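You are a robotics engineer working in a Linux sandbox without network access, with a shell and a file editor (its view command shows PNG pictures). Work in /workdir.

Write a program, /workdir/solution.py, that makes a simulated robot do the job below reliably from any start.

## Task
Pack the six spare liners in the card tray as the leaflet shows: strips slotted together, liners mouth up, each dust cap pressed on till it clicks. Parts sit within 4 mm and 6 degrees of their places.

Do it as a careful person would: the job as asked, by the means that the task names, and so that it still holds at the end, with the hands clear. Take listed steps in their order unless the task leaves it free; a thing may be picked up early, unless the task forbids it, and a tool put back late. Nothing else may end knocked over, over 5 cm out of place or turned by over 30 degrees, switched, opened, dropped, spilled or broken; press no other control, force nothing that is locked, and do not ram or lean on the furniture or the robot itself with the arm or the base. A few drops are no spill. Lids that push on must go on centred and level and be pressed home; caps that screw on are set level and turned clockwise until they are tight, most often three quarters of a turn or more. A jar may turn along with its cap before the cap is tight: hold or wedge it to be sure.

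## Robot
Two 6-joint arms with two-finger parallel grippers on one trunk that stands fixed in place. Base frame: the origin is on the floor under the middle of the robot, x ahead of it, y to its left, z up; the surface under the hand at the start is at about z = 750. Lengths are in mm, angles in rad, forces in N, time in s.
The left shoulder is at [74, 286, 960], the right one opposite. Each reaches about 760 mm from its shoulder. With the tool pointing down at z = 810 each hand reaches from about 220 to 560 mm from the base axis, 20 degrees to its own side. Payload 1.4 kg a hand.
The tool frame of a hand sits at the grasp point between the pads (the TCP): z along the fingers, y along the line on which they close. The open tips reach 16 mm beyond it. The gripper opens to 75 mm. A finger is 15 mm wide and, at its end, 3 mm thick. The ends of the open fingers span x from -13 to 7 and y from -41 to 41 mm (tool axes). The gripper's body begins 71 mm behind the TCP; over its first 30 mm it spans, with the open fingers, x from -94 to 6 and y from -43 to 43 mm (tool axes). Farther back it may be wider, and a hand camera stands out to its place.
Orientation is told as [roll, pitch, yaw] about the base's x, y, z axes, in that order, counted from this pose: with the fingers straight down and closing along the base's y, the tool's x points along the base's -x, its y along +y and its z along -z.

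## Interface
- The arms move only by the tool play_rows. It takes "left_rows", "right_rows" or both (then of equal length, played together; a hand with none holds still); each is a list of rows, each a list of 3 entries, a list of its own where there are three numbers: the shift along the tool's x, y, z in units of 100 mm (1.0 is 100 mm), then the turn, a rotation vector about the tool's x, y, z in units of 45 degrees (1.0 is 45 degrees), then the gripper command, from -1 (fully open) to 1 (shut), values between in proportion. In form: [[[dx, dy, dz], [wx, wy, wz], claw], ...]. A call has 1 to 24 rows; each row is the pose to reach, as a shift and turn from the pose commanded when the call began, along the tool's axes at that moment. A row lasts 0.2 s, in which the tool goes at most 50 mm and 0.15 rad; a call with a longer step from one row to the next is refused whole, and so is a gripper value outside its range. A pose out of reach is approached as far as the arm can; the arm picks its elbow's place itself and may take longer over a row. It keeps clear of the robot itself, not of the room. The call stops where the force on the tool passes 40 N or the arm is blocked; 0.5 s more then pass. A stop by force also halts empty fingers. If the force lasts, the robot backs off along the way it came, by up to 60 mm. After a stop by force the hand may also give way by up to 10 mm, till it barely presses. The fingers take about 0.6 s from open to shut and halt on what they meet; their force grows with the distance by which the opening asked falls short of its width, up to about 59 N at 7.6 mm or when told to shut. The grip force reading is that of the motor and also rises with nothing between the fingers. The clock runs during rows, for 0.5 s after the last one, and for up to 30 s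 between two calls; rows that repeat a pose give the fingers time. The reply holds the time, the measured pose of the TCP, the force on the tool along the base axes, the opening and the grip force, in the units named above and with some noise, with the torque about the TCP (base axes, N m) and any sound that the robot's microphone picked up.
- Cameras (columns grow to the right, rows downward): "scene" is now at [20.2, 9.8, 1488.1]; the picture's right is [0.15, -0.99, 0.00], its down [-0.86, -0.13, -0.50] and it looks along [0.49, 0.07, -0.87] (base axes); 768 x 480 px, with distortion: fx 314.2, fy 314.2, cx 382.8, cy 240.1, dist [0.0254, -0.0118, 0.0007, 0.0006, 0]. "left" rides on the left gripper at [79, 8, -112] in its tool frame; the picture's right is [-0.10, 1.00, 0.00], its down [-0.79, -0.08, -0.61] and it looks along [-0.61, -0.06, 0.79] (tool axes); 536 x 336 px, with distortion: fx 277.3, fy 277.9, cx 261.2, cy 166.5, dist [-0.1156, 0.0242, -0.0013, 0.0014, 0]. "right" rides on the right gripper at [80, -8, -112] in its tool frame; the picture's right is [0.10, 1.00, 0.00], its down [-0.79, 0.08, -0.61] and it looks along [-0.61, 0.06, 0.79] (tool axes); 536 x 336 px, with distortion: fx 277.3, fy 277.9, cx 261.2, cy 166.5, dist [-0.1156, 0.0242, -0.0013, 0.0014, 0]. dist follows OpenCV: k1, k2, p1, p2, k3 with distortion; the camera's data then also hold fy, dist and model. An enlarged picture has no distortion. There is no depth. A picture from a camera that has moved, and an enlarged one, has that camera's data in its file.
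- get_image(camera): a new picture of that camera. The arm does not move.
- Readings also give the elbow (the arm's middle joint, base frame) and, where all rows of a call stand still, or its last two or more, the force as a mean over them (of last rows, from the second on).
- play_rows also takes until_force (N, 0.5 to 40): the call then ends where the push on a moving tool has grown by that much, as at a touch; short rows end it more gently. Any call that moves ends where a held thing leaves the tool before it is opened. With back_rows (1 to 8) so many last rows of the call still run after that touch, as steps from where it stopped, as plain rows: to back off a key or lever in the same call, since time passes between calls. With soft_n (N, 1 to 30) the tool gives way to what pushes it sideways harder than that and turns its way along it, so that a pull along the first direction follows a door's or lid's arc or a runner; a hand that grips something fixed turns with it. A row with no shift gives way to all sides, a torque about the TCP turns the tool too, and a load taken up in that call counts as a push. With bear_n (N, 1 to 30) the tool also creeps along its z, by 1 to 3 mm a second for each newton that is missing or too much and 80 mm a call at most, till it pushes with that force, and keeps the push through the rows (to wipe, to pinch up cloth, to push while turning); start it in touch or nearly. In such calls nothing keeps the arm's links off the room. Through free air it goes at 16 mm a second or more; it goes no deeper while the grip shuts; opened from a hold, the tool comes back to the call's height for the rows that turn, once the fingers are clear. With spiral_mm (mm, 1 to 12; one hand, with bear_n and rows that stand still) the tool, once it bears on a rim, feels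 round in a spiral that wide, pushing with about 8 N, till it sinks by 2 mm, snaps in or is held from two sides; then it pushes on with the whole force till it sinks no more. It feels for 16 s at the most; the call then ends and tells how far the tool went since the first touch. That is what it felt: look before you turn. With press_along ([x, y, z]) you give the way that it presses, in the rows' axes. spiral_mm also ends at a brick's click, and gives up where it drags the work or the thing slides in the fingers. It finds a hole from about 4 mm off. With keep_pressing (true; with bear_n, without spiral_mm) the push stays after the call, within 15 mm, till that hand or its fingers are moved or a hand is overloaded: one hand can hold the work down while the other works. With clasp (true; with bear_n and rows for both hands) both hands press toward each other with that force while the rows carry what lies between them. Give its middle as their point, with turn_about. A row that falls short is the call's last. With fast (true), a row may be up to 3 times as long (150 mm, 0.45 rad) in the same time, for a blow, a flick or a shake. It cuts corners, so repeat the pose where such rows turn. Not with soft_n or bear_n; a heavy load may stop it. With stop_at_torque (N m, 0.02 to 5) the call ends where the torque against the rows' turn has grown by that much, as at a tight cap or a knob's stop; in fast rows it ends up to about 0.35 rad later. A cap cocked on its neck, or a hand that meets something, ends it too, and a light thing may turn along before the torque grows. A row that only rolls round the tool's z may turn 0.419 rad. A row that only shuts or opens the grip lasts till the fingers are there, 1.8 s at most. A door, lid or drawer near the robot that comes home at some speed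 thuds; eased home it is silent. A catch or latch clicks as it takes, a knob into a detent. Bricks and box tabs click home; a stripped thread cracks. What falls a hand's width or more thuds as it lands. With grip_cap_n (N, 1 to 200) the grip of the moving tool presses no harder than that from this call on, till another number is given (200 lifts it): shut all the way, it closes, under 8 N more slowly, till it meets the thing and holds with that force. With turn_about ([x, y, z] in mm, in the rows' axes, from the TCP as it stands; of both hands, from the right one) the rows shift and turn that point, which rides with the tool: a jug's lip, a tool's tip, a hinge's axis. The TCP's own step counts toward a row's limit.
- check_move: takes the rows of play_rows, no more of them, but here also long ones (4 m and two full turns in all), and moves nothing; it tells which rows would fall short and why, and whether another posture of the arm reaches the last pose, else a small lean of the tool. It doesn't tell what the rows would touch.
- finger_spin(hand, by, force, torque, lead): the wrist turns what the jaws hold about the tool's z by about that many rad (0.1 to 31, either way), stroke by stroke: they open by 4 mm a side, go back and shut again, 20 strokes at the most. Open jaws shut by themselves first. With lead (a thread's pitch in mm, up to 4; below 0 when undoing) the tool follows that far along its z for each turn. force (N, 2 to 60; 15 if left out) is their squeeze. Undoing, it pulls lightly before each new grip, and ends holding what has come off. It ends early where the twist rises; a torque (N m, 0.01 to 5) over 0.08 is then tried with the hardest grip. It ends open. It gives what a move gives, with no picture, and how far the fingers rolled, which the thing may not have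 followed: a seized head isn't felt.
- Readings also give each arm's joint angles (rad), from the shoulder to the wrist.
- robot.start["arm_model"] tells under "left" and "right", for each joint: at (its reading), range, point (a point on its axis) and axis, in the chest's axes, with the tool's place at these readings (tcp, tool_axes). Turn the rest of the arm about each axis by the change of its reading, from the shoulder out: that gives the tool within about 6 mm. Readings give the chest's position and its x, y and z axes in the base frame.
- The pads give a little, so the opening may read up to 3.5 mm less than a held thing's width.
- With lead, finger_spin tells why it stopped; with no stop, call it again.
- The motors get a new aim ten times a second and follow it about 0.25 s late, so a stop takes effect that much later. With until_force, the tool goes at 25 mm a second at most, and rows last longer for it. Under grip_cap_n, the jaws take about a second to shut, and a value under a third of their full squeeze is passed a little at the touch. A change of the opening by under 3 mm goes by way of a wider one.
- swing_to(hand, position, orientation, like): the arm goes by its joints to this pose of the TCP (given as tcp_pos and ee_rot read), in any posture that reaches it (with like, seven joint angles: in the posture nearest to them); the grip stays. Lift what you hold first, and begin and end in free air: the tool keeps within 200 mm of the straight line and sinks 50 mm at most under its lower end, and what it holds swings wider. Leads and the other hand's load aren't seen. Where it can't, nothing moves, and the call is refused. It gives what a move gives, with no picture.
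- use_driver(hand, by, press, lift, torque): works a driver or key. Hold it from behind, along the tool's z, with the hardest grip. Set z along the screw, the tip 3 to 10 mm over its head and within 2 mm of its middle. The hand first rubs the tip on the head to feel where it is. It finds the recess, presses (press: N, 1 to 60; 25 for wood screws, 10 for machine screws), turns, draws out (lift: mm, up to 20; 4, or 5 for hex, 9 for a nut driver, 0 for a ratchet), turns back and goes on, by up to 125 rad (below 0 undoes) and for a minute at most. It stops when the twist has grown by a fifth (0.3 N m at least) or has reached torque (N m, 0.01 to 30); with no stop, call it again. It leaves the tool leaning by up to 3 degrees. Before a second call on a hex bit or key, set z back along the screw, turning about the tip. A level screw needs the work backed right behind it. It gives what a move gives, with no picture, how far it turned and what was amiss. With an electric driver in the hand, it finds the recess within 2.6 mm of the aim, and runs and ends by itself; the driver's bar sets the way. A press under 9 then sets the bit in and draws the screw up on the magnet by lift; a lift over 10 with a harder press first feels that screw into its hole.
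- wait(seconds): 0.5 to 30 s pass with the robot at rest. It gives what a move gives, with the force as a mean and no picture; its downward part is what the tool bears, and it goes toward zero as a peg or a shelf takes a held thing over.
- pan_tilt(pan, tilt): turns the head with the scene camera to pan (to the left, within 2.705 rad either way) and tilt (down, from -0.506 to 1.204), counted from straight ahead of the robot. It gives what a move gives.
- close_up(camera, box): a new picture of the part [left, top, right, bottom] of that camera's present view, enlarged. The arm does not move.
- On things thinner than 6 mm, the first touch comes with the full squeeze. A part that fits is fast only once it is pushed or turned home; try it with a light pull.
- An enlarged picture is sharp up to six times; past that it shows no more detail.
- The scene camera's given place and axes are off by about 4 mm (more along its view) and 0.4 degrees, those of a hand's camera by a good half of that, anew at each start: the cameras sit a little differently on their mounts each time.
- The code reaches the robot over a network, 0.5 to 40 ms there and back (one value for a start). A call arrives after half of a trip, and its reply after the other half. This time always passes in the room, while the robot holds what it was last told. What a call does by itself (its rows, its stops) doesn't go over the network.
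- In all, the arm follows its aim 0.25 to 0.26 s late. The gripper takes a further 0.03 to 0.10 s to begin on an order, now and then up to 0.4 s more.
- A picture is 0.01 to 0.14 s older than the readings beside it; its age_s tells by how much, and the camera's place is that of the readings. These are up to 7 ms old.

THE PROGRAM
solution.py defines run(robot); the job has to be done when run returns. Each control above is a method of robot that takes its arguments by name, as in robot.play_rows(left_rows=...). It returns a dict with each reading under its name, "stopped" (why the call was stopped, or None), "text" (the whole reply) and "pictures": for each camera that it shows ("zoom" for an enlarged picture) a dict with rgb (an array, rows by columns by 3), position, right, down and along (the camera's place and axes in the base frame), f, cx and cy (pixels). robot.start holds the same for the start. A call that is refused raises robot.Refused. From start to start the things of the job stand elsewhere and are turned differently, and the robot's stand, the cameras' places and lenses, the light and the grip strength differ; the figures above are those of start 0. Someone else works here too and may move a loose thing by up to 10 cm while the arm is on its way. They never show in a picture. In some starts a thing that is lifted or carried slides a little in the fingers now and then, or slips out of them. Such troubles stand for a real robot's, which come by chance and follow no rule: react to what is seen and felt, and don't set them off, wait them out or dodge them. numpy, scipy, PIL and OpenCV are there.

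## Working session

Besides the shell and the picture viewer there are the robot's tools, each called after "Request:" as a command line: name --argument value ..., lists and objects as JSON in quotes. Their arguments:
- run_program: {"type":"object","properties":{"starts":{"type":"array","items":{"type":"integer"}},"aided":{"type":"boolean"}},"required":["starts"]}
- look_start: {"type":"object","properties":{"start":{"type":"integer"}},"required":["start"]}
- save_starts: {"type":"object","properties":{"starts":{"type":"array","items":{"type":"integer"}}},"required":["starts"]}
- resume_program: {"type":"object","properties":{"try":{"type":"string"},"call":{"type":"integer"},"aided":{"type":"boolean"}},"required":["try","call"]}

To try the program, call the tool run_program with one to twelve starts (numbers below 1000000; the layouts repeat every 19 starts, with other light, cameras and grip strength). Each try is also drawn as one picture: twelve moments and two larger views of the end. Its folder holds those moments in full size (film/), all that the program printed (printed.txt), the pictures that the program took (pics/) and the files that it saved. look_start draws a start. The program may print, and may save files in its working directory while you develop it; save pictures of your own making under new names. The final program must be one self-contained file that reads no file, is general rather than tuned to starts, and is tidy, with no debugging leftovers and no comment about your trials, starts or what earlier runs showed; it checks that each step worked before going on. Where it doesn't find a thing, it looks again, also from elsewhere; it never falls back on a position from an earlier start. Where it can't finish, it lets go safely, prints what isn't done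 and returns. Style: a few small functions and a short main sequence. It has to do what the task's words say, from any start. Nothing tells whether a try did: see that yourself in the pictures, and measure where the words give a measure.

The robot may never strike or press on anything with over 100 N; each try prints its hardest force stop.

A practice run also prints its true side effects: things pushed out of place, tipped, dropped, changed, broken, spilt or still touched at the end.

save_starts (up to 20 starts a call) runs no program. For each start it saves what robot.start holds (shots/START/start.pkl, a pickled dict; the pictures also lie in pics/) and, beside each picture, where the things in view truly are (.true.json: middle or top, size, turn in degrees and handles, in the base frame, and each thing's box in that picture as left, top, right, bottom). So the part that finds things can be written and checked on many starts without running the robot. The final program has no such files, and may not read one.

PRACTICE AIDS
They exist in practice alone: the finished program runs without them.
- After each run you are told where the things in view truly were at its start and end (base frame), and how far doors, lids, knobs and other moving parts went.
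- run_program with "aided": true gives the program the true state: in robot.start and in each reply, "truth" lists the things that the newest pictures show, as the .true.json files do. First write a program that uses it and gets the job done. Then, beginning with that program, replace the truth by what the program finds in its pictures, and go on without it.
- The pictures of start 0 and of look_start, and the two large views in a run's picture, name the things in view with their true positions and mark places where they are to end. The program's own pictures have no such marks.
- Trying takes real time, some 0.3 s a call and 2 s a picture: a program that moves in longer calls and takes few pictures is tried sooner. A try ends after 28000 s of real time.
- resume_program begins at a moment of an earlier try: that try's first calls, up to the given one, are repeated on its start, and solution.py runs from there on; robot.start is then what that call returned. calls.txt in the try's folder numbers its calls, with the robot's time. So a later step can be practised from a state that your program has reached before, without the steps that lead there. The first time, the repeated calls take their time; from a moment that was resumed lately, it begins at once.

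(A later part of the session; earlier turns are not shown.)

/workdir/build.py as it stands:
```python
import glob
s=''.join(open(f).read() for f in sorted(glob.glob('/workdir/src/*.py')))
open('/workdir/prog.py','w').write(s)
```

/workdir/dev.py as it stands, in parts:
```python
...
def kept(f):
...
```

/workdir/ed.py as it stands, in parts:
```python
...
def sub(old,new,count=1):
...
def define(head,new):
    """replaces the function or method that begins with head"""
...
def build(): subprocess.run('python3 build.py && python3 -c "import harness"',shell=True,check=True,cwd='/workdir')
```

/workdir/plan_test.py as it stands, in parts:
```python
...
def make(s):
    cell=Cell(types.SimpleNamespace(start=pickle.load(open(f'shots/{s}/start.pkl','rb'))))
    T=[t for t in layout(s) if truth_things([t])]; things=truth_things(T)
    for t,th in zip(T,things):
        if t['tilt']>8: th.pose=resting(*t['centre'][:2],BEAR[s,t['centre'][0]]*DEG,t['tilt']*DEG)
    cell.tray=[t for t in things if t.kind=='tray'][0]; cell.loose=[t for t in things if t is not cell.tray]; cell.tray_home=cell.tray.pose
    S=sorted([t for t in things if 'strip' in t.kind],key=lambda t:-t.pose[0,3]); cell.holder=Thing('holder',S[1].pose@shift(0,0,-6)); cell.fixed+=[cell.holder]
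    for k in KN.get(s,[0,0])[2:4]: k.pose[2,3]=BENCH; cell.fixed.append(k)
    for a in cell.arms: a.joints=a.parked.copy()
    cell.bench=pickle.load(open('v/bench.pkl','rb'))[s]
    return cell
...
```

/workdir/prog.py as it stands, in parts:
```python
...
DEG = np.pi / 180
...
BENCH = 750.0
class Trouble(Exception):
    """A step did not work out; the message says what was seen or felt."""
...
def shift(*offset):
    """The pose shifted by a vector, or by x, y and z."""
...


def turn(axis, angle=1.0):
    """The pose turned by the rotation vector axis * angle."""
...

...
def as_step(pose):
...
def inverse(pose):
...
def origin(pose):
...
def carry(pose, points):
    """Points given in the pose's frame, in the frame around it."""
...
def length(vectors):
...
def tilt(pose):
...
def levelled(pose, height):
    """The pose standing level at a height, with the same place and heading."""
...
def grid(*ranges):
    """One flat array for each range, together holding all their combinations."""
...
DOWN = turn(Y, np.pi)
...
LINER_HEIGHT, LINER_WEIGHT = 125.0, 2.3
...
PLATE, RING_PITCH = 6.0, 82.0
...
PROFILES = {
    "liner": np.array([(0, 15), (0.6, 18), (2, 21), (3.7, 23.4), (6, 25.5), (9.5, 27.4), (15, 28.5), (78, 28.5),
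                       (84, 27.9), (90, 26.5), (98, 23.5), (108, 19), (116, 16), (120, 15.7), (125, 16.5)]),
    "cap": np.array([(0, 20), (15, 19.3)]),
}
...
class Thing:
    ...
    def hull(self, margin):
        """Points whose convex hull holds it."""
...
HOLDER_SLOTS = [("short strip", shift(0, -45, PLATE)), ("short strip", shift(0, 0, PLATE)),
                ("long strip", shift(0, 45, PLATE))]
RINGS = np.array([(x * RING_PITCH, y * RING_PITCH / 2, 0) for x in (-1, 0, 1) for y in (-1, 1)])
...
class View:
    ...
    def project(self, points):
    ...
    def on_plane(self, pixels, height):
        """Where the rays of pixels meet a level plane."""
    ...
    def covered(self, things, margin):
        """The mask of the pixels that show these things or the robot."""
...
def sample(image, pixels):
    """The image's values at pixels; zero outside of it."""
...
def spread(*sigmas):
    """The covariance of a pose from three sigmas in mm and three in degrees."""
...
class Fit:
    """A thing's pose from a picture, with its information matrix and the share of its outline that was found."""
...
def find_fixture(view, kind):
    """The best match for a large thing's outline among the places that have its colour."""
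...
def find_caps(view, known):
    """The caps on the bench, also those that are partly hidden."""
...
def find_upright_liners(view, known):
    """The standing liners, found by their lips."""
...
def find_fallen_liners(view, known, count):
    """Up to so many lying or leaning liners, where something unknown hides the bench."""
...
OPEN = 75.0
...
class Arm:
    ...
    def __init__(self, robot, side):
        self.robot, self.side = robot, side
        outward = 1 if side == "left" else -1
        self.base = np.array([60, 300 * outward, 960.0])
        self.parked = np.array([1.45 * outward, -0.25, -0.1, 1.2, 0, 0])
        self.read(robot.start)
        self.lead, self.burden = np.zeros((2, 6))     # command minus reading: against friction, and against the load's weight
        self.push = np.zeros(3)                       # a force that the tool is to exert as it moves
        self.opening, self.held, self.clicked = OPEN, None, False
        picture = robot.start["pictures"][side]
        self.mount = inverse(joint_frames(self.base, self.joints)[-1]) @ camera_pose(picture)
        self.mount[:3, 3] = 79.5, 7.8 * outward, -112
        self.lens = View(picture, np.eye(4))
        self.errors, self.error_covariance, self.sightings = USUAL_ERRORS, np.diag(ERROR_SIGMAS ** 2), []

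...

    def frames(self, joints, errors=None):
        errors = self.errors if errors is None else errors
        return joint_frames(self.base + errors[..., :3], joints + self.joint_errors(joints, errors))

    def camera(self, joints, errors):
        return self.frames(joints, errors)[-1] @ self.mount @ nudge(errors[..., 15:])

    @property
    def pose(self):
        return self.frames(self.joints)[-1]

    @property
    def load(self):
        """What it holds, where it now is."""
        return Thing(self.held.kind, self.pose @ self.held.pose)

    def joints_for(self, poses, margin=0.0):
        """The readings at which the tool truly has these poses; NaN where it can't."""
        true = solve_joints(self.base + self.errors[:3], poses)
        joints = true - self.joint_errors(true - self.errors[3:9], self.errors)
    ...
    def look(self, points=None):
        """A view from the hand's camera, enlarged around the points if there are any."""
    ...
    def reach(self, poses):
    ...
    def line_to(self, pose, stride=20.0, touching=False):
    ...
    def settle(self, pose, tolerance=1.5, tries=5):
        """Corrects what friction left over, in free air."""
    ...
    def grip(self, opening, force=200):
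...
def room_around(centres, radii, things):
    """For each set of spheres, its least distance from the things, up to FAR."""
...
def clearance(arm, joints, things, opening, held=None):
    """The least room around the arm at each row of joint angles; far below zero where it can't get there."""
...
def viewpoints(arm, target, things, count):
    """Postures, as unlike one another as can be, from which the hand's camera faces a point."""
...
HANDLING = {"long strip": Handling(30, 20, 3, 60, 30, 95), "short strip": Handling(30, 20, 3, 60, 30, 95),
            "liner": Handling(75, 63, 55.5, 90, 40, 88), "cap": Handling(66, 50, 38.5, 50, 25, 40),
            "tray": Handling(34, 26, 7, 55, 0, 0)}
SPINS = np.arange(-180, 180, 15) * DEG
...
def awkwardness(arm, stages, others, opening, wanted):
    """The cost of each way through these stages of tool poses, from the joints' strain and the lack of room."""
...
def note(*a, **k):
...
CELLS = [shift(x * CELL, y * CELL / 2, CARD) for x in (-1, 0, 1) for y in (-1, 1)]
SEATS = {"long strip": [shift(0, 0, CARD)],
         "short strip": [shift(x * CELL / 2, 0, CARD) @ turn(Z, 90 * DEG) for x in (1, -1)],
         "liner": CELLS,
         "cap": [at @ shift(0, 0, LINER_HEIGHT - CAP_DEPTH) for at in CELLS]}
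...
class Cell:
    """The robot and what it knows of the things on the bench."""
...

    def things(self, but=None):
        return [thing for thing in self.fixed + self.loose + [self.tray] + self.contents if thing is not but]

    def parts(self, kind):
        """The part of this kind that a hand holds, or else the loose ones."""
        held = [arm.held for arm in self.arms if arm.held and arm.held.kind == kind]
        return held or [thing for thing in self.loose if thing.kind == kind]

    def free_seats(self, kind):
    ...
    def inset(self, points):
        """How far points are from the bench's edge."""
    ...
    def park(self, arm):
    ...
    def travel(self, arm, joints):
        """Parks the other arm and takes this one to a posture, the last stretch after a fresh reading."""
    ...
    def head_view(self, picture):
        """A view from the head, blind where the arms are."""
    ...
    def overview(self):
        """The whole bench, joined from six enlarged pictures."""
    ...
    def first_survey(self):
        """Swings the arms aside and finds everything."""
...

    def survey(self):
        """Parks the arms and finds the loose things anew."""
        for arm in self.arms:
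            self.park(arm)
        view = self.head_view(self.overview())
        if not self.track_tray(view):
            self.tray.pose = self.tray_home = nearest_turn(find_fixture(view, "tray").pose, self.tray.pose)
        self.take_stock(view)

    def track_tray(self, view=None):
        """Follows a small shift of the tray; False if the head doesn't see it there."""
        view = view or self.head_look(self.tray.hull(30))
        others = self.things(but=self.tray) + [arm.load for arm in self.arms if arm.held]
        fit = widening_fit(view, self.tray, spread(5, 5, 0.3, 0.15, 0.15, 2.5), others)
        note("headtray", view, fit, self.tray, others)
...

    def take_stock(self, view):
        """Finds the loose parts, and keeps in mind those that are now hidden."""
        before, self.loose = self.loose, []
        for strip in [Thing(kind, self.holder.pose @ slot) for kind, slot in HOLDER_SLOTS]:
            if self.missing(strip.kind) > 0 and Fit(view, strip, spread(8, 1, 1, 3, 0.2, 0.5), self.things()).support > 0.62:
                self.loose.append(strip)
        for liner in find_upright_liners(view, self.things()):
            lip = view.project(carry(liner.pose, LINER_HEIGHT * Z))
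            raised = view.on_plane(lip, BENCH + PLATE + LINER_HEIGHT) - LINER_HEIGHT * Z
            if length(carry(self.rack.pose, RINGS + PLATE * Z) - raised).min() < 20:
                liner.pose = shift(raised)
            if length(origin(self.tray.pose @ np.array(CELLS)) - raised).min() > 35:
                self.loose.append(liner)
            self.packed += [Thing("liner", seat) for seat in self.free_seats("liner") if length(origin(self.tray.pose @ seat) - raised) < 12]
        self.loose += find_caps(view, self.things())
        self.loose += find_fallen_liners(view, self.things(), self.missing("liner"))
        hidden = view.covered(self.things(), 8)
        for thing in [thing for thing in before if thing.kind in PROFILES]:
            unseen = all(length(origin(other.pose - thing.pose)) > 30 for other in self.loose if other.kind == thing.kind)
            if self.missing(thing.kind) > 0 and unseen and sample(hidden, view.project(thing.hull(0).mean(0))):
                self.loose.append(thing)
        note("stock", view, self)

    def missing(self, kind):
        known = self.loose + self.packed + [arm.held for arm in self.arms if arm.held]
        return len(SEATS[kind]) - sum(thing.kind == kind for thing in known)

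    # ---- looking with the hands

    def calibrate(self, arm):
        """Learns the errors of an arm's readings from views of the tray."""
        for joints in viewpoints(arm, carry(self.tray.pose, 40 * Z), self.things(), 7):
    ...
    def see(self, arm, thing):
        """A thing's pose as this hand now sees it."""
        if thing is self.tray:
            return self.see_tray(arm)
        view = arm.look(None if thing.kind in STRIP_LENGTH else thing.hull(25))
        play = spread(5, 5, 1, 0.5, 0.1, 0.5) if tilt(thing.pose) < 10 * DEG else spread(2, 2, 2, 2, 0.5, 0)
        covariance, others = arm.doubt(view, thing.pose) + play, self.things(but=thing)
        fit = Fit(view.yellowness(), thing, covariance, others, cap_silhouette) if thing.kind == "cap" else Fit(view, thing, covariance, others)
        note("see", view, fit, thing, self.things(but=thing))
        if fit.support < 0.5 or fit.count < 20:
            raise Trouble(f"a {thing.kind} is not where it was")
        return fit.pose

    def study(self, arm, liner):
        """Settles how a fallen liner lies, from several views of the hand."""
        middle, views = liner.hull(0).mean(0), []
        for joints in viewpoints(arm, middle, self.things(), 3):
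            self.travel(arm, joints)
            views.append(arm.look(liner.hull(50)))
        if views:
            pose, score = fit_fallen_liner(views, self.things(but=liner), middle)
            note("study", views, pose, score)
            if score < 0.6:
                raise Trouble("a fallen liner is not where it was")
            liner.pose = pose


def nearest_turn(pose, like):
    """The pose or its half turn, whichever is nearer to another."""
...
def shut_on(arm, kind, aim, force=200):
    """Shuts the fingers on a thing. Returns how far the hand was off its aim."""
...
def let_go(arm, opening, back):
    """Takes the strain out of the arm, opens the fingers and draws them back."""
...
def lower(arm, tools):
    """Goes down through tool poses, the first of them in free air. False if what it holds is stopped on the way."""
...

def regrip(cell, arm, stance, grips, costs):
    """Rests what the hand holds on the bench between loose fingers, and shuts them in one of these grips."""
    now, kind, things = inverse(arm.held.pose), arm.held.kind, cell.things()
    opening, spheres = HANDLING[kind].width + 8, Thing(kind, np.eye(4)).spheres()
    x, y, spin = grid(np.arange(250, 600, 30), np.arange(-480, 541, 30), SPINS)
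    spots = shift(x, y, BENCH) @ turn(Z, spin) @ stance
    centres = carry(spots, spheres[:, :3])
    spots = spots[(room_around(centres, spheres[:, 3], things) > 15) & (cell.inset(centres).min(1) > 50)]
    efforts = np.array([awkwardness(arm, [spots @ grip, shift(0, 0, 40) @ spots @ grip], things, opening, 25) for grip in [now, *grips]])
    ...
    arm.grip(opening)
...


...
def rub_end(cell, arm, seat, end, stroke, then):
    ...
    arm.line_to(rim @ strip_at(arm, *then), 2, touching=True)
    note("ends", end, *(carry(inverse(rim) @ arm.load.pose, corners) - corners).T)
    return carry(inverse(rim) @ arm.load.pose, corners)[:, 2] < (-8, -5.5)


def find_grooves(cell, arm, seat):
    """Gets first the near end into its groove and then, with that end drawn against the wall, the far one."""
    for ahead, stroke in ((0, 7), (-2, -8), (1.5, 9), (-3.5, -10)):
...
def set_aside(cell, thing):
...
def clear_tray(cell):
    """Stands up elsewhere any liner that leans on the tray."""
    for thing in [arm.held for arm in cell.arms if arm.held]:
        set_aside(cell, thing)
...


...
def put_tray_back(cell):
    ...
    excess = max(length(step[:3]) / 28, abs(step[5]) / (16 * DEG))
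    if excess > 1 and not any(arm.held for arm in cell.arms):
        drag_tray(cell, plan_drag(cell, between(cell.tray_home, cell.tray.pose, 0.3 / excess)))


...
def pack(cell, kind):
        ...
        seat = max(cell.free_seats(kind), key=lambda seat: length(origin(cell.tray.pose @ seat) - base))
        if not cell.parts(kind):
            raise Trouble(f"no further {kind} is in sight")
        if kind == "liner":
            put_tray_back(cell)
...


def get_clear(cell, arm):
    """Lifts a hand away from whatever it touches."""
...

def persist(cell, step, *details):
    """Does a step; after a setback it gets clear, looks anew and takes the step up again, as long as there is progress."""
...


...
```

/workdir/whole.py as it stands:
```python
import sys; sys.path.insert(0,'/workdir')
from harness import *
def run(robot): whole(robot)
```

```bash
cd /workdir && cat > t.py <<'E'
from plan_test import *
st=pickle.load(open('shots/4/start.pkl','rb')); print([(np.round(j['range'],2).tolist(),round(j['at'],2)) for j in st['arm_model']['right']['joints']] if 'joints' in st['arm_model']['right'] else st['arm_model']['right'])
for s in (4,1,2,8,12,18,10,14):
    cell=make(s); arm=cell.arms[1]
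    if s==4: print(Arm(cell.robot,'right').joints*10)
    for strip in sorted([t for t in cell.loose if 'strip' in t.kind],key=lambda t:-t.pose[0,3])[:2 if s==4 else 1]:
        h=STRIP_LENGTH[strip.kind]/2
        along,flip,pitch,slant=grid(np.linspace(-h+15,h-15,9),(0,np.pi),np.arange(-65,66,5)*DEG,np.arange(-24,1,1)*DEG)
        lean=np.maximum(slant,-4*DEG)
        g=shift(along,0,9)@turn(X,lean)@shift(0,0,43)@turn(X,slant-lean)@shift(0,0,1.5)@turn(Z,flip)@turn(Y,pitch)@DOWN
        P=strip.pose@g; q=arm.joints_for(np.array([P,shift(-2,0,24)@P]),0.02); ok=~np.isnan(q).any((0,2)); ok[ok]=clearance(arm,q[0][ok],cell.things(but=strip),20)>4
        out=[]
        for lim in (-.7,-.85,-1.,-1.18):
            m=ok&(q[:,:,2].min(0)>lim)
            if m.any(): i=np.flatnonzero(m)[np.argmax(slant[m]+.01*q[0,m,2])]; out.append(f'{lim}: s{slant[i]/DEG:.0f} p{pitch[i]/DEG:.0f} f{flip[i]:.0f} a{along[i]:.0f}')
        print(s,origin(strip.pose)[:2],' | '.join(out))
E
python3 t.py 2>&1 | cut -c1-600 | head -20
```

```text
{'at': [0.50475, 0.20368, 0.0, 1.59471, 1.33727, 1.55718, 0.49986], 'range': [[-2.58309, 3.01942], [-1.53589, 2.05949], [0.0, 0.0], [0.03491, 3.05433], [-1.53589, 1.53589], [0.03491, 3.10669], [-2.05949, 2.05949]], 'point': [[60.0, -300.0, -40.9], [77.5, -290.3, 0.0], [77.5, -290.3, 0.0], [124.2, -264.5, 258.5], [345.0, -142.5, 261.7], [380.0, -123.2, 187.9], [345.4, -141.8, 152.4]], 'axis': [[0.0, 0.0, 1.0], [-0.4836, 0.8753, 0.0], [0.0, 0.0, 0.0], [-0.4836, 0.8753, 0.0], [-0.4836, 0.8753, 0.0], [-0.8753, -0.4836, -0.006], [-0.0014, 0.0148, -0.9999]], 'slides': [False, False, False, False, Fa
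[ 5.   2.   0.2 13.4  0.1  5. ]
4 [ 660. -120.] 
4 [ 615. -120.] 
1 [ 610. -170.] 
2 [ 610. -170.] 
8 [ 610. -220.] 
12 [ 610. -270.] 
18 [ 610. -220.] 
10 [ 560. -120.] -0.7: s0 p-65 f3 a-64 | -0.85: s0 p-65 f3 a-64 | -1.0: s0 p-65 f3 a-64 | -1.18: s0 p-65 f3 a-64
14 [ 610. -120.] -1.18: s0 p-65 f3 a-64
```

```bash
cd /workdir && sed -i -e 's/np.arange(-24,1,1)/np.arange(0,25,1)/' -e 's/np.maximum(slant,-4\*DEG)/np.minimum(slant,4*DEG)/' -e 's/np.argmax(slant\[m\]+/np.argmax(-slant[m]+/' -e '2d' t.py && python3 t.py 2>&1 | cut -c1-600 | head -20
```

```text
[ 5.   2.   0.2 13.4  0.1  5. ]
4 [ 660. -120.] -0.7: s24 p-30 f3 a85 | -0.85: s21 p-30 f3 a85 | -1.0: s19 p-30 f3 a85 | -1.18: s17 p-30 f3 a85
4 [ 615. -120.] -0.7: s9 p-65 f3 a-52 | -0.85: s6 p-65 f3 a-52 | -1.0: s3 p-65 f3 a-52 | -1.18: s2 p-65 f3 a-52
1 [ 610. -170.] -0.7: s9 p-65 f3 a-64 | -0.85: s5 p-65 f3 a-64 | -1.0: s3 p-65 f3 a-64 | -1.18: s1 p-65 f3 a-64
2 [ 610. -170.] -0.7: s9 p-65 f3 a-64 | -0.85: s5 p-65 f3 a-64 | -1.0: s3 p-65 f3 a-64 | -1.18: s1 p-65 f3 a-64
8 [ 610. -220.] -0.7: s10 p-55 f3 a-85 | -0.85: s7 p-60 f3 a-85 | -1.0: s4 p-60 f3 a-85 | -1.18: s3 p-60 f3 a-85
12 [ 610. -270.] -0.7: s11 p-40 f3 a-85 | -0.85: s8 p-45 f3 a-85 | -1.0: s6 p-45 f3 a-85 | -1.18: s5 p-45 f3 a-85
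18 [ 610. -220.] -0.7: s10 p-55 f3 a-85 | -0.85: s7 p-60 f3 a-85 | -1.0: s4 p-60 f3 a-85 | -1.18: s3 p-60 f3 a-85
10 [ 560. -120.] -0.7: s0 p-65 f3 a-64 | -0.85: s0 p-65 f3 a-64 | -1.0: s0 p-65 f3 a-64 | -1.18: s0 p-65 f3 a-64
14 [ 610. -120.] -0.7: s8 p-65 f3 a-64 | -0.85: s4 p-65 f3 a-64 | -1.0: s2 p-65 f3 a-64 | -1.18: s0 p-65 f3 a-64
```

```bash
cd /workdir && sed -i "s|^    cell.bench=|    cell.head=types.SimpleNamespace(eye=np.array([15,10,1492.])); cell.bench=|" plan_test.py; N=2 timeout 570 python3 plan_test.py 2>&1 | cut -c1-300 | head -40
```

```text
0: | r0.6/20s3a0q-0.5 | r0.8/20s0a30q0.0 r0.8/20s0a30q-0.3 11s
1: TRAYl4.8[-40,-60] | r6.5/40s7a0q-0.9 | r1.0/35s0a30q-0.3 r1.3/35s0a-30q-0.7 8s
2: TRAYl4.8[-60,-60] | r6.5/40s7a0q-0.9 | r1.0/35s0a30q-0.3 r1.3/35s0a-30q-0.7 9s
3: | r0.5/25s0a0q-0.7 | r1.0/35s0a-30q0.0 r0.8/25s0a-30q-0.3 10s
4: TRAYl5.3[-20,0] | r21.6/55s24a65q-0.8 REGRIP[ 490. -150.]0.6[55. 40.] | r1.7/45s0a30q-0.7 r7.8/45s7a30q-0.9 10s
5: TRAYl4.3[-60,-20] | r0.5/25s0a0q-0.7 | r0.9/25s0a30q0.0 r0.8/20s0a30q-0.3 13s
6: | r0.6/20s3a0q-0.5 | r1.7/40s0a30q-0.1 r0.8/20s0a-30q-0.3 11s
7: | r0.5/30s0a0q-0.7 | r0.9/30s0a30q0.0 r0.8/20s0a30q-0.3 10s
8: | r6.6/30s7a0q-0.9 | r0.8/20s0a30q-0.3 r1.4/25s3a-30q-0.6 8s
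9: TRAYl5.2[20,-20] | r0.4/40s0a0q-0.2 | l1.0/35s0a-30q-0.6 r0.8/20s0a30q0.0 14s
10: l2.2/25f>l290,-70 TRAYl4.2[0,-40] | r0.9/25s3a0q-0.7 | r0.8/25s0a30q-0.0 r0.8/20s0a30q-0.4 14s
11: TRAYl5.3[-20,-40] | r0.5/40s0a0q-0.6 | r1.1/40s0a30q0.0 r0.8/25s0a30q-0.3 10s
12: TRAYl4.0[-20,-40] | r7.0/20s7a0q-0.9 | r0.8/20s0a30q-0.3 r1.4/20s3a-30q-0.6 7s
13: | r0.0/20s0a0q-0.3 | r0.8/20s0a-30q0.3 r0.8/20s0a30q0.0 9s
14: | r6.6/45s7a0q-0.9 | r1.3/45s0a30q-0.3 r1.3/35s0a30q-0.7 6s
15: TRAYl4.3[-40,-20] | r0.4/35s0a0q-0.7 | r0.8/25s0a30q0.0 r0.8/20s0a30q-0.3 11s
16: | r0.6/20s3a0q-0.5 | r0.8/20s0a30q0.0 r0.8/20s0a30q-0.3 9s
17: TRAYl4.5[-40,-20] | r0.5/30s0a0q-0.7 | r0.9/30s0a30q0.0 r0.8/20s0a30q-0.3 10s
18: TRAYl5.1[-60,-20] | r6.7/35s7a0q-0.9 | r0.9/30s0a30q-0.3 r1.4/20s3a30q-0.6 9s
```

```bash
cd /workdir && grep SETBACK runs/03[0-3]_start*/log.txt | sed -e 's/runs.//' -e 's/.log.txt:SETBACK//' | ./lg 130 | awk '{k=$1; $2="";$3=""; if(!($0 in s)) print; s[$0]=1}' | head -40; ls runs/033_start7; head -c 600 runs/033_start7/printed.txt; tail -3 runs/033_start7/calls.txt | cut -c1-200
```

```text
030_start0   the long strip does not go down to the floor @ put_strip
030_start13   a cap does not click on @ put_cap
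030_start16   the short strip does not go down to the floor @ put_strip
030_start16   the liner slipped out of the fingers @ fetch pick_up
030_start16   no arm can carry the next part @ fetch
030_start3   row 1 steps farther than a row can; nothing moved @ put_cap line_to follow drive play call call _answer
031_start1   a pose is out of the right arm's reach @ put_strip reach
031_start1   no arm can carry the next part @ fetch
031_start10   the long strip does not find its grooves @ put_strip find_grooves
031_start10   the liner does not go down to its place @ put_liner lower
031_start10   the left arm stopped in row 8 (left hand): the force on the tool passed its limit at 40 N (the readings are
031_start10   a liner's lip is not in sight @ put_cap see_lip
031_start10   a cap does not click on @ put_cap
031_start14   a cap is not where it was @ fetch pick_up take_hold see
031_start4   the tray is not where it was @ drag_tray take_hold see see_tray
031_start4   the long strip does not find its grooves @ put_strip find_grooves
031_start4   the right arm stopped in row 7 (right hand): the force on the tool passed its limit at 40 N (the readings are
031_start4   a cap is not where it was @ fetch pick_up take_hold see
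033_start1   the short strip does not find its grooves @ put_strip find_grooves
033_start1   a liner is not where it was @ fetch pick_up approach see
033_start1   a fallen liner is not where it was @ fetch study
033_start12   a fallen liner is not where it was @ fetch study
033_start12   no further liner is in sight @
033_start4   the right arm stopped in row 9 (right hand): the held thing left the tool; the commanded pose is now the measu
033_start4   no further long strip is in sight @
033_start7   the liner does not sit in the fingers as it did @ set_down seen_grip
calls.txt
film
film.png
k
log.txt
pics
plays.pkl
printed.txt
s
solution.py
Setback: the liner does not sit in the fingers as it did
Setback: the liner does not sit in the fingers as it did
Setback: the liner does not sit in the fingers as it did
Setback: the liner does not sit in the fingers as it did
The tray is packed.
595 1235.9 s play_rows
596 1239.6 s play_rows
597 1243.0 s play_rows
```

```bash
cd /workdir && cat > t.py <<'E'
from ed import *
define("def survey(",'''
    def survey(self):
        """Parks the arms and finds the loose things anew."""
        for arm in self.arms:
            self.park(arm)
        view = self.head_view(self.overview())
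        self.find_tray(view)
        self.take_stock(view)

    def find_tray(self, view):
        if not self.track_tray(view):
            found = nearest_turn(find_fixture(view, "tray").pose, self.tray.pose)
            self.tray.pose, self.tray_home = found, found @ inverse(self.tray.pose) @ self.tray_home
''')
define("def take_stock(",'''
    def take_stock(self, view):
        """Finds the loose parts, and keeps in mind those that are now hidden."""
        before, self.loose = [thing for thing in self.loose if thing.kind in PROFILES], []
        for kind, slot in HOLDER_SLOTS:
            fit = Fit(view, Thing(kind, self.holder.pose @ slot), spread(20, 1, 1, 3, 0.2, 0.5), self.things())
            if fit.support > 0.62 and self.missing(kind) > 0:
                self.loose.append(Thing(kind, self.holder.pose @ slot @ shift(carry(inverse(self.holder.pose), origin(fit.pose)) * X)))
        self.add_parts(view)
        hidden = view.covered(self.things(), 8)
        for thing in before:
            if self.missing(thing.kind) > 0 and self.is_new(thing) and sample(hidden, view.project(thing.hull(0).mean(0))):
                self.loose.append(thing)
        note("stock", view, self)

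    def add_parts(self, view):
        """Takes note of the liners and caps that a view shows and that were not known."""
        for liner in find_upright_liners(view, self.things()):
            lip = view.project(carry(liner.pose, LINER_HEIGHT * Z))
            raised = view.on_plane(lip, BENCH + PLATE + LINER_HEIGHT) - LINER_HEIGHT * Z
            if length(carry(self.rack.pose, RINGS + PLATE * Z) - raised).min() < 20:
                liner.pose = shift(raised)
            if length(origin(self.tray.pose @ np.array(CELLS)) - raised).min() > 35 and self.is_new(liner):
                self.loose.append(liner)
            self.packed += [Thing("liner", seat) for seat in self.free_seats("liner") if length(origin(self.tray.pose @ seat) - raised) < 12]
        self.loose += filter(self.is_new, find_caps(view, self.things()))
        self.loose += find_fallen_liners(view, self.things(), self.missing("liner"))

    def is_new(self, thing):
        return all(length(origin(other.pose - thing.pose)) > 30 for other in self.loose if other.kind == thing.kind)
''')
sub('''    def study(self''','''    def search(self, kind):
        """Looks for a part with the head, and then with the hands where the large things hide the bench from it."""
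        self.survey()
        for thing, arm in itertools.product((self.tray, self.holder, self.rack), self.arms):
            behind = self.head.on_plane(self.head.project(origin(thing.pose) + 130 * Z), BENCH)
            for joints in viewpoints(arm, behind, self.things(), 2):
                if self.parts(kind):
                    return
                self.travel(arm, joints)
                self.add_parts(arm.look())
                note("search", [self.missing(k) for k in SEATS])
        if not self.parts(kind):
            raise Trouble(f"no further {kind} is in sight")

    def study(self''')
sub('''            raise Trouble(f"a {thing.kind} is not where it was")
''','''            self.loose.remove(thing)
            raise Trouble(f"a {thing.kind} is not where it was")
''')
sub('''                raise Trouble("a fallen liner is not where it was")
''','''                self.loose.remove(liner)
                raise Trouble("a fallen liner is not where it was")
''')
sub('''        if not cell.parts(kind):
            raise Trouble(f"no further {kind} is in sight")
''','''        if not cell.parts(kind):
            cell.search(kind)
''')
sub('''    def things(self, but=None):''','''    @property
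    def held(self):
        return [arm.held for arm in self.arms if arm.held]

    def things(self, but=None):''')
sub('''        held = [arm.held for arm in self.arms if arm.held and arm.held.kind == kind]
        return held or [thing for thing in self.loose if thing.kind == kind]''','''        return [thing for thing in self.held if thing.kind == kind] or [thing for thing in self.loose if thing.kind == kind]''')
sub('''        known = self.loose + self.packed + [arm.held for arm in self.arms if arm.held]
        return len(SEATS[kind]) - sum(thing.kind == kind for thing in known)''','''        return len(SEATS[kind]) - sum(thing.kind == kind for thing in self.loose + self.packed + self.held)''')
sub("    for thing in [arm.held for arm in cell.arms if arm.held]:","    for thing in cell.held:")
sub("if excess > 1 and not any(arm.held for arm in cell.arms):","if excess > 1 and not cell.held:")
sub('''        self.parked = np.array([1.45 * outward, -0.25, -0.1, 1.2, 0, 0])
''','''        self.parked = np.array([1.45 * outward, -0.25, -0.1, 1.2, 0, 0])
        self.aside = np.array([0.3 * outward, 0.1, -0.1, 1.1, 0, 0])
''')
sub('''    note("ends", end, *(carry(inverse(rim) @ arm.load.pose, corners) - corners).T)
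    return carry(inverse(rim) @ arm.load.pose, corners)[:, 2] < (-8, -5.5)
''','''    note("ends", end, *(carry(inverse(rim) @ arm.load.pose, corners) - corners).T)
    heights = carry(inverse(rim) @ arm.load.pose, corners)[:, 2]
    if end == 0 and heights[0] > -8:       # a corner that rests on the rim tells how high the strip sits in the fingers
        arm.held.pose = arm.held.pose @ shift(0, 0, -np.clip(heights[0] + 1, -4, 4))
    return heights < (-8, -5.5)
''')
define("def persist(",'''
def recover(cell, afresh):
    """Gets the hands clear and looks anew. To begin afresh, a liner or cap in hand is set down."""
    for arm in cell.arms:
        get_clear(cell, arm)
    for arm in cell.arms:
        if arm.held and not cell.track_tray():
            cell.travel(arm, arm.aside)
            cell.find_tray(cell.head_view(cell.overview()))
        if arm.held and arm.held.kind in PROFILES and afresh:
            set_aside(cell, arm.held)
    if not cell.held:
        cell.survey()


def persist(cell, step, *details):
    """Does a step, and takes it up again after each setback for as long as there is progress."""
    setbacks = collections.Counter()
    while True:
        try:
            if setbacks:
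                recover(cell, setbacks[len(cell.packed)] in (2, 4))
            return step(cell, *details)
        except (Trouble, cell.robot.Refused) as setback:
            note("SETBACK", setback)
            setbacks[len(cell.packed)] += 1
            if setbacks[len(cell.packed)] > 5:
                raise
            print(f"Setback: {setback}.")


def withdraw(cell, arm):
    """Rests whatever the hand still holds on the bench, and parks the arm."""
    get_clear(cell, arm)
    if arm.held and arm.held.kind in PROFILES:
        set_aside(cell, arm.held)
    elif arm.held:
        rest_on_bench(cell, arm, np.eye(4), inverse(arm.held.pose)[None], np.zeros(1))
        let_go(arm, OPEN, 60)
    cell.park(arm)
''')
define("def run(",'''
def run(robot):
    cell = Cell(robot)
    try:
        cell.first_survey()
        for arm in cell.arms:
            persist(cell, Cell.calibrate, arm)
        persist(cell, clear_tray)
        persist(cell, draw_tray_near)
        persist(cell, pack, "long strip")
        persist(cell, pack, "short strip")
        persist(cell, uncover_caps)
        persist(cell, pack, "liner")
        persist(cell, pack, "cap")
    except (Trouble, robot.Refused) as trouble:
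        print(f"Giving up: {trouble}.")
    for arm in cell.arms if cell.tray else []:
        with contextlib.suppress(Trouble, robot.Refused):
            withdraw(cell, arm)
    left_over = [f"{len(cell.free_seats(kind))} x {kind}" for kind in SEATS if cell.free_seats(kind)]
    print(f"Not packed: {', '.join(left_over)}." if left_over else "The tray is packed.")
''')
define("def regrip(",'''
def rest_on_bench(cell, arm, stance, grips, costs):
    """Rests what the hand holds on the bench, where it could change to one of these grips. Returns the cheapest of them."""
    now, kind, things = inverse(arm.held.pose), arm.held.kind, cell.things()
    x, y, spin = grid(np.arange(250, 600, 30), np.arange(-480, 541, 30), SPINS)
    spots, spheres = shift(x, y, BENCH) @ turn(Z, spin) @ stance, Thing(kind, np.eye(4)).spheres()
    centres = carry(spots, spheres[:, :3])
    spots = spots[(room_around(centres, spheres[:, 3], things) > 15) & (cell.inset(centres).min(1) > 50)]
    efforts = np.array([awkwardness(arm, [spots @ grip, shift(0, 0, 45) @ spots @ grip], things, arm.width + 8, 25) for grip in [now, *grips]])
    total = efforts[0] + efforts[1:] + costs[:, None] + length(origin(spots - cell.tray.pose)) / 1000
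    if total.min(initial=np.inf) == np.inf:
        raise Trouble(f"there is no room to rest the {kind}")
    better, spot = grips[total.min(1).argmin()], spots[total.min(0).argmin()]
    note("REGRIP", origin(spot), total.min(), tilt(np.array([now, better]) @ DOWN) / DEG)
    cell.travel(arm, arm.reach(shift(0, 0, 45) @ spot @ now))
    lower(arm, shift(0, 0, [10, -5]) @ spot @ now)
    return better


def regrip(cell, arm, stance, grips, costs):
    """Changes to another grip while the thing rests on the bench between loose fingers."""
    kind, better = arm.held.kind, rest_on_bench(cell, arm, stance, grips, costs)
    aim, arm.held = levelled(arm.load.pose @ inverse(stance), BENCH) @ stance @ better, None
    arm.grip(HANDLING[kind].width + 8)
    arm.line_to(aim, 5)
    arm.settle(aim, 2.0, 3)
    arm.held = Thing(kind, inverse(better @ shut_on(arm, kind, aim)))
    arm.line_to(shift(0, 0, 45) @ aim, 6)
''')
build()
E
python3 t.py; cat > t.py <<'E'
from dev import *
prog.note=lambda *a: O.append(a)
for f in sorted(glob.glob('runs/03[0-3]_start*/k/*_stock.pkl'))[1::3]:
    O=[]; v,d=kept(f); tray=[t for t in d['things'] if t.kind=='tray'][0]
    try: t=find_fixture(v,'tray'); print(f[5:-10],as_step(inverse(tray.pose)@nearest_turn(t.pose,tray.pose))[[0,1,5]]*[1,1,57],round(O[0][2],2))
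    except Trouble: print(f[5:-10],'none',O)
E
python3 t.py | head -20; cp whole.py solution.py; sed -i 's/PLAN|SETBACK/PLAN|REGRIP|SETBACK/' sm
```

```text
030_start0/k/028 [-0.  -0.1  0. ] 1.0
030_start13/k/085 [0.1 0.  0. ] 0.62
030_start16/k/066 [ 0.1 -0.1 -0. ] 0.75
030_start16/k/096 [ 0.1 -0.1 -0. ] 0.69
030_start3/k/001 [ 0. -0.  0.] 0.96
031_start10/k/098 [-0. -0. -0.] 0.61
031_start14/k/093 [ 0.1  0.1 -0. ] 0.68
031_start14/k/105 [ 0.1  0.1 -0. ] 0.69
031_start4/k/112 [-0.4  0.1 -0. ] 0.6
031_start4/k/124 [-0.3  0.1  0. ] 0.63
033_start1/k/001 [ 0. -0.  0.] 0.98
033_start1/k/101 [ 0.1 -0.2  0.1] 0.72
033_start12/k/001 [0. 0. 0.] 0.96
033_start12/k/081 [-0.1 -0.2 -0.1] 0.69
033_start4/k/001 [-0. -0. -0.] 0.84
033_start4/k/024 [ 0.1  0.2 -0. ] 0.96
033_start7/k/001 [ 0.  0. -0.] 0.94
```

Request:
run_program --starts '[4,12,2,11]' --aided true

```text
start 4: the program ran to its end; ended at 223 s after 115 calls; force stops 0; side effects: none; picture: runs/036_start4/film.png
truly, at the start (base frame, mm): brown card tray middle [511.0, 54.0, 777.0], turned 7.0 degrees; long card strip middle [660.0, -120.0, 789.0], turned -90.0 degrees; short card strip middle [570.0, -120.0, 789.0], turned -90.0 degrees; short card strip middle [615.0, -120.0, 789.0], turned -90.0 degrees; spare glass liner middle [399.0, 220.0, 812.0], turned -1.0 degrees; spare glass liner middle [394.0, 302.0, 812.0], turned -82.0 degrees; spare glass liner middle [534.0, 358.0, 818.0], turned -90.0 degrees; spare glass liner middle [717.0, 403.0, 812.0], turned -147.0 degrees; spare glass liner middle [654.0, 239.0, 812.0], turned -110.0 degrees; spare glass liner middle [431.0, 389.0, 812.0], turned -74.0 degrees; yellow dust cap middle [703.0, 87.0, 758.0], turned 85.0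 degrees; yellow dust cap middle [451.0, -90.0, 758.0], turned -95.0 degrees; yellow dust cap middle [469.0, -309.0, 758.0], turned 165.0 degrees; yellow dust cap middle [522.0, 186.0, 758.0], turned 142.0 degrees; yellow dust cap middle [425.0, -155.0, 758.0], turned -155.0 degrees; yellow dust cap middle [546.0, -247.0, 758.0], turned 80.0 degrees
truly, at the end (base frame, mm): brown card tray middle [477.0, 53.0, 777.0], turned -4.0 degrees; long card strip middle [660.0, -120.0, 789.0], turned -90.0 degrees; short card strip middle [570.0, -120.0, 789.0], turned -90.0 degrees; short card strip middle [615.0, -120.0, 789.0], turned -90.0 degrees; spare glass liner middle [399.0, 220.0, 812.0], turned -1.0 degrees; spare glass liner middle [394.0, 302.0, 812.0], turned -82.0 degrees; spare glass liner middle [534.0, 358.0, 818.0], turned -90.0 degrees; spare glass liner middle [717.0, 403.0, 812.0], turned -147.0 degrees; spare glass liner middle [654.0, 239.0, 812.0], turned -110.0 degrees; spare glass liner middle [431.0, 389.0, 812.0], turned -74.0 degrees; yellow dust cap middle [703.0, 87.0, 758.0], turned 85.0 degrees; yellow dust cap middle [451.0, -90.0, 758.0], turned -95.0 degrees; yellow dust cap middle [469.0, -309.0, 758.0], turned 165.0 degrees; yellow dust cap middle [522.0, 186.0, 758.0], turned 142.0 degrees; yellow dust cap middle [425.0, -155.0, 758.0], turned -155.0 degrees; yellow dust cap middle [546.0, -247.0, 758.0], turned 80.0 degrees
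Setback: no arm can carry the next long strip.
Setback: no arm can carry the next long strip.
Setback: no arm can carry the next long strip.
Setback: no arm can carry the next long strip.
Setback: no arm can carry the next long strip.
Giving up: no arm can carry the next long strip.
Not packed: 1 x long strip, 2 x short strip, 6 x liner, 6 x cap.

start 12: the program ran to its end; ended at 537 s after 287 calls; force stops 0; side effects: none; picture: runs/036_start12/film.png
truly, at the start (base frame, mm): brown card tray middle [479.0, 26.0, 777.0], turned 82.0 degrees; long card strip middle [610.0, -270.0, 789.0], turned -90.0 degrees; short card strip middle [520.0, -270.0, 789.0], turned -90.0 degrees; short card strip middle [565.0, -270.0, 789.0], turned -90.0 degrees; spare glass liner middle [363.0, 362.0, 812.0], turned 133.0 degrees; spare glass liner middle [661.0, 121.0, 812.0], turned 179.0 degrees; spare glass liner middle [311.0, 91.0, 812.0], turned -89.0 degrees; spare glass liner middle [598.0, 472.0, 812.0], turned -88.0 degrees; spare glass liner middle [356.0, 197.0, 812.0], turned -174.0 degrees; spare glass liner middle [700.0, 255.0, 778.0], turned -89.0 degrees; yellow dust cap middle [549.0, -157.0, 758.0], turned 79.0 degrees; yellow dust cap middle [330.0, -209.0, 758.0], turned -163.0 degrees; yellow dust cap middle [440.0, -205.0, 758.0], turned -59.0 degrees; yellow dust cap middle [324.0, -41.0, 758.0], turned -35.0 degrees; yellow dust cap middle [464.0, -453.0, 758.0], turned -169.0 degrees; yellow dust cap middle [502.0, -386.0, 758.0], turned -42.0 degrees
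truly, at the end (base frame, mm): brown card tray middle [495.0, -98.0, 787.0], turned 103.0 degrees; long card strip middle [495.0, -96.0, 797.0], turned -77.0 degrees; short card strip middle [487.0, -65.0, 794.0], turned -167.0 degrees; short card strip middle [503.0, -128.0, 801.0], turned -167.0 degrees; spare glass liner middle [363.0, 362.0, 812.0], turned 133.0 degrees; spare glass liner middle [661.0, 121.0, 812.0], turned 179.0 degrees; spare glass liner middle [311.0, 91.0, 813.0], turned -89.0 degrees; spare glass liner middle [598.0, 472.0, 812.0], turned -88.0 degrees; spare glass liner middle [356.0, 197.0, 812.0], turned -174.0 degrees; spare glass liner middle [700.0, 255.0, 778.0], turned -89.0 degrees; yellow dust cap middle [330.0, -209.0, 758.0], turned -163.0 degrees; yellow dust cap middle [440.0, -205.0, 758.0], turned -59.0 degrees; yellow dust cap middle [324.0, -41.0, 758.0], turned -35.0 degrees; yellow dust cap middle [464.0, -453.0, 758.0], turned -169.0 degrees; yellow dust cap middle [502.0, -386.0, 758.0], turned -42.0 degrees
Setback: the short strip does not go down to the floor.
Setback: the short strip does not go down to the floor.
Setback: there is no room to rest the short strip.
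Setback: there is no room to rest the short strip.
Setback: there is no room to rest the short strip.
Giving up: there is no room to rest the short strip.
Not packed: 1 x short strip, 6 x liner, 6 x cap.

start 2: the program ran to its end; ended at 1494 s after 737 calls; force stops 0; side effects: lt cap is still touched; picture: runs/036_start2/film.png
truly, at the start (base frame, mm): brown card tray middle [544.0, 88.0, 777.0], turned -100.0 degrees; long card strip middle [610.0, -170.0, 789.0], turned -90.0 degrees; short card strip middle [520.0, -170.0, 789.0], turned -90.0 degrees; short card strip middle [565.0, -170.0, 789.0], turned -90.0 degrees; spare glass liner middle [337.0, 311.0, 812.0], turned -23.0 degrees; spare glass liner middle [633.0, 370.0, 813.0], turned -150.0 degrees; spare glass liner middle [368.0, 141.0, 812.0], turned -41.0 degrees; spare glass liner middle [532.0, 546.0, 813.0], turned 129.0 degrees; spare glass liner middle [367.0, 413.0, 812.0], turned -169.0 degrees; spare glass liner middle [375.0, 225.0, 778.0], turned -84.0 degrees; yellow dust cap middle [352.0, 0.0, 758.0], turned -156.0 degrees; yellow dust cap middle [368.0, -231.0, 758.0], turned 160.0 degrees; yellow dust cap middle [363.0, -74.0, 758.0], turned -167.0 degrees; yellow dust cap middle [506.0, -284.0, 758.0], turned -28.0 degrees; yellow dust cap middle [688.0, -217.0, 758.0], turned -164.0 degrees; yellow dust cap middle [305.0, -152.0, 758.0], turned 83.0 degrees
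truly, at the end (base frame, mm): brown card tray middle [523.0, 86.0, 777.0], turned -102.0 degrees; long card strip middle [523.0, 86.0, 787.0], turned -102.0 degrees; short card strip middle [530.0, 118.0, 787.0], turned 168.0 degrees; short card strip middle [517.0, 54.0, 787.0], turned 168.0 degrees; spare glass liner middle [490.0, 96.0, 816.0], turned -33.0 degrees; spare glass liner middle [543.0, 15.0, 816.0], turned 154.0 degrees; spare glass liner middle [566.0, 146.0, 816.0], turned -83.0 degrees; spare glass liner middle [552.0, 82.0, 816.0], turned 30.0 degrees; spare glass liner middle [477.0, 32.0, 816.0], turned 49.0 degrees; spare glass liner middle [503.0, 159.0, 816.0], turned -70.0 degrees; yellow dust cap middle [503.0, 159.0, 877.0], turned -32.0 degrees; yellow dust cap middle [490.0, 96.0, 877.0], turned -152.0 degrees; yellow dust cap middle [552.0, 82.0, 877.0], turned -179.0 degrees; yellow dust cap middle [506.0, -284.0, 758.0], turned -28.0 degrees; yellow dust cap middle [550.0, 17.0, 911.0], turned -161.0 degrees; yellow dust cap middle [566.0, 146.0, 877.0], turned 177.0 degrees
Setback: a cap does not click on.
Setback: a cap does not click on.
Setback: no arm can carry the next cap.
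Setback: a cap does not click on.
Setback: no arm can carry the next cap.
Giving up: a cap does not click on.
Not packed: 2 x cap.

start 11: the program ran to its end; ended at 1383 s after 685 calls; force stops 0; side effects: none; picture: runs/036_start11/film.png
truly, at the start (base frame, mm): brown card tray middle [477.0, 127.0, 777.0], turned -2.0 degrees; long card strip middle [560.0, -170.0, 789.0], turned -90.0 degrees; short card strip middle [470.0, -170.0, 789.0], turned -90.0 degrees; short card strip middle [515.0, -170.0, 789.0], turned -90.0 degrees; spare glass liner middle [315.0, 305.0, 812.0], turned -115.0 degrees; spare glass liner middle [434.0, 390.0, 818.0], turned -90.0 degrees; spare glass liner middle [514.0, 590.0, 812.0], turned 98.0 degrees; spare glass liner middle [609.0, 526.0, 812.0], turned 120.0 degrees; spare glass liner middle [309.0, 192.0, 812.0], turned 130.0 degrees; spare glass liner middle [638.0, 325.0, 799.0], turned 91.0 degrees; yellow dust cap middle [490.0, -20.0, 758.0], turned 171.0 degrees; yellow dust cap middle [322.0, -256.0, 758.0], turned -133.0 degrees; yellow dust cap middle [310.0, 84.0, 758.0], turned 31.0 degrees; yellow dust cap middle [289.0, -103.0, 758.0], turned -101.0 degrees; yellow dust cap middle [424.0, -33.0, 758.0], turned -126.0 degrees; yellow dust cap middle [653.0, -194.0, 758.0], turned 150.0 degrees
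truly, at the end (base frame, mm): brown card tray middle [463.0, 121.0, 777.0], turned -4.0 degrees; long card strip middle [463.0, 120.0, 787.0], turned 176.0 degrees; short card strip middle [495.0, 119.0, 787.0], turned -94.0 degrees; short card strip middle [430.0, 123.0, 787.0], turned -94.0 degrees; spare glass liner middle [464.0, 156.0, 816.0], turned -121.0 degrees; spare glass liner middle [458.0, 86.0, 816.0], turned -9.0 degrees; spare glass liner middle [527.0, 152.0, 816.0], turned 3.0 degrees; spare glass liner middle [522.0, 85.0, 816.0], turned 56.0 degrees; spare glass liner middle [394.0, 94.0, 816.0], turned 53.0 degrees; spare glass liner middle [399.0, 160.0, 816.0], turned 23.0 degrees; yellow dust cap middle [464.0, 156.0, 877.0], turned 106.0 degrees; yellow dust cap middle [458.0, 86.0, 877.0], turned -34.0 degrees; yellow dust cap middle [399.0, 160.0, 877.0], turned 41.0 degrees; yellow dust cap middle [522.0, 85.0, 877.0], turned 28.0 degrees; yellow dust cap middle [527.0, 152.0, 877.0], turned 172.0 degrees; yellow dust cap middle [394.0, 94.0, 877.0], turned 176.0 degrees
Setback: a cap is not where it was.
Setback: a cap does not click on.
The tray is packed.
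```

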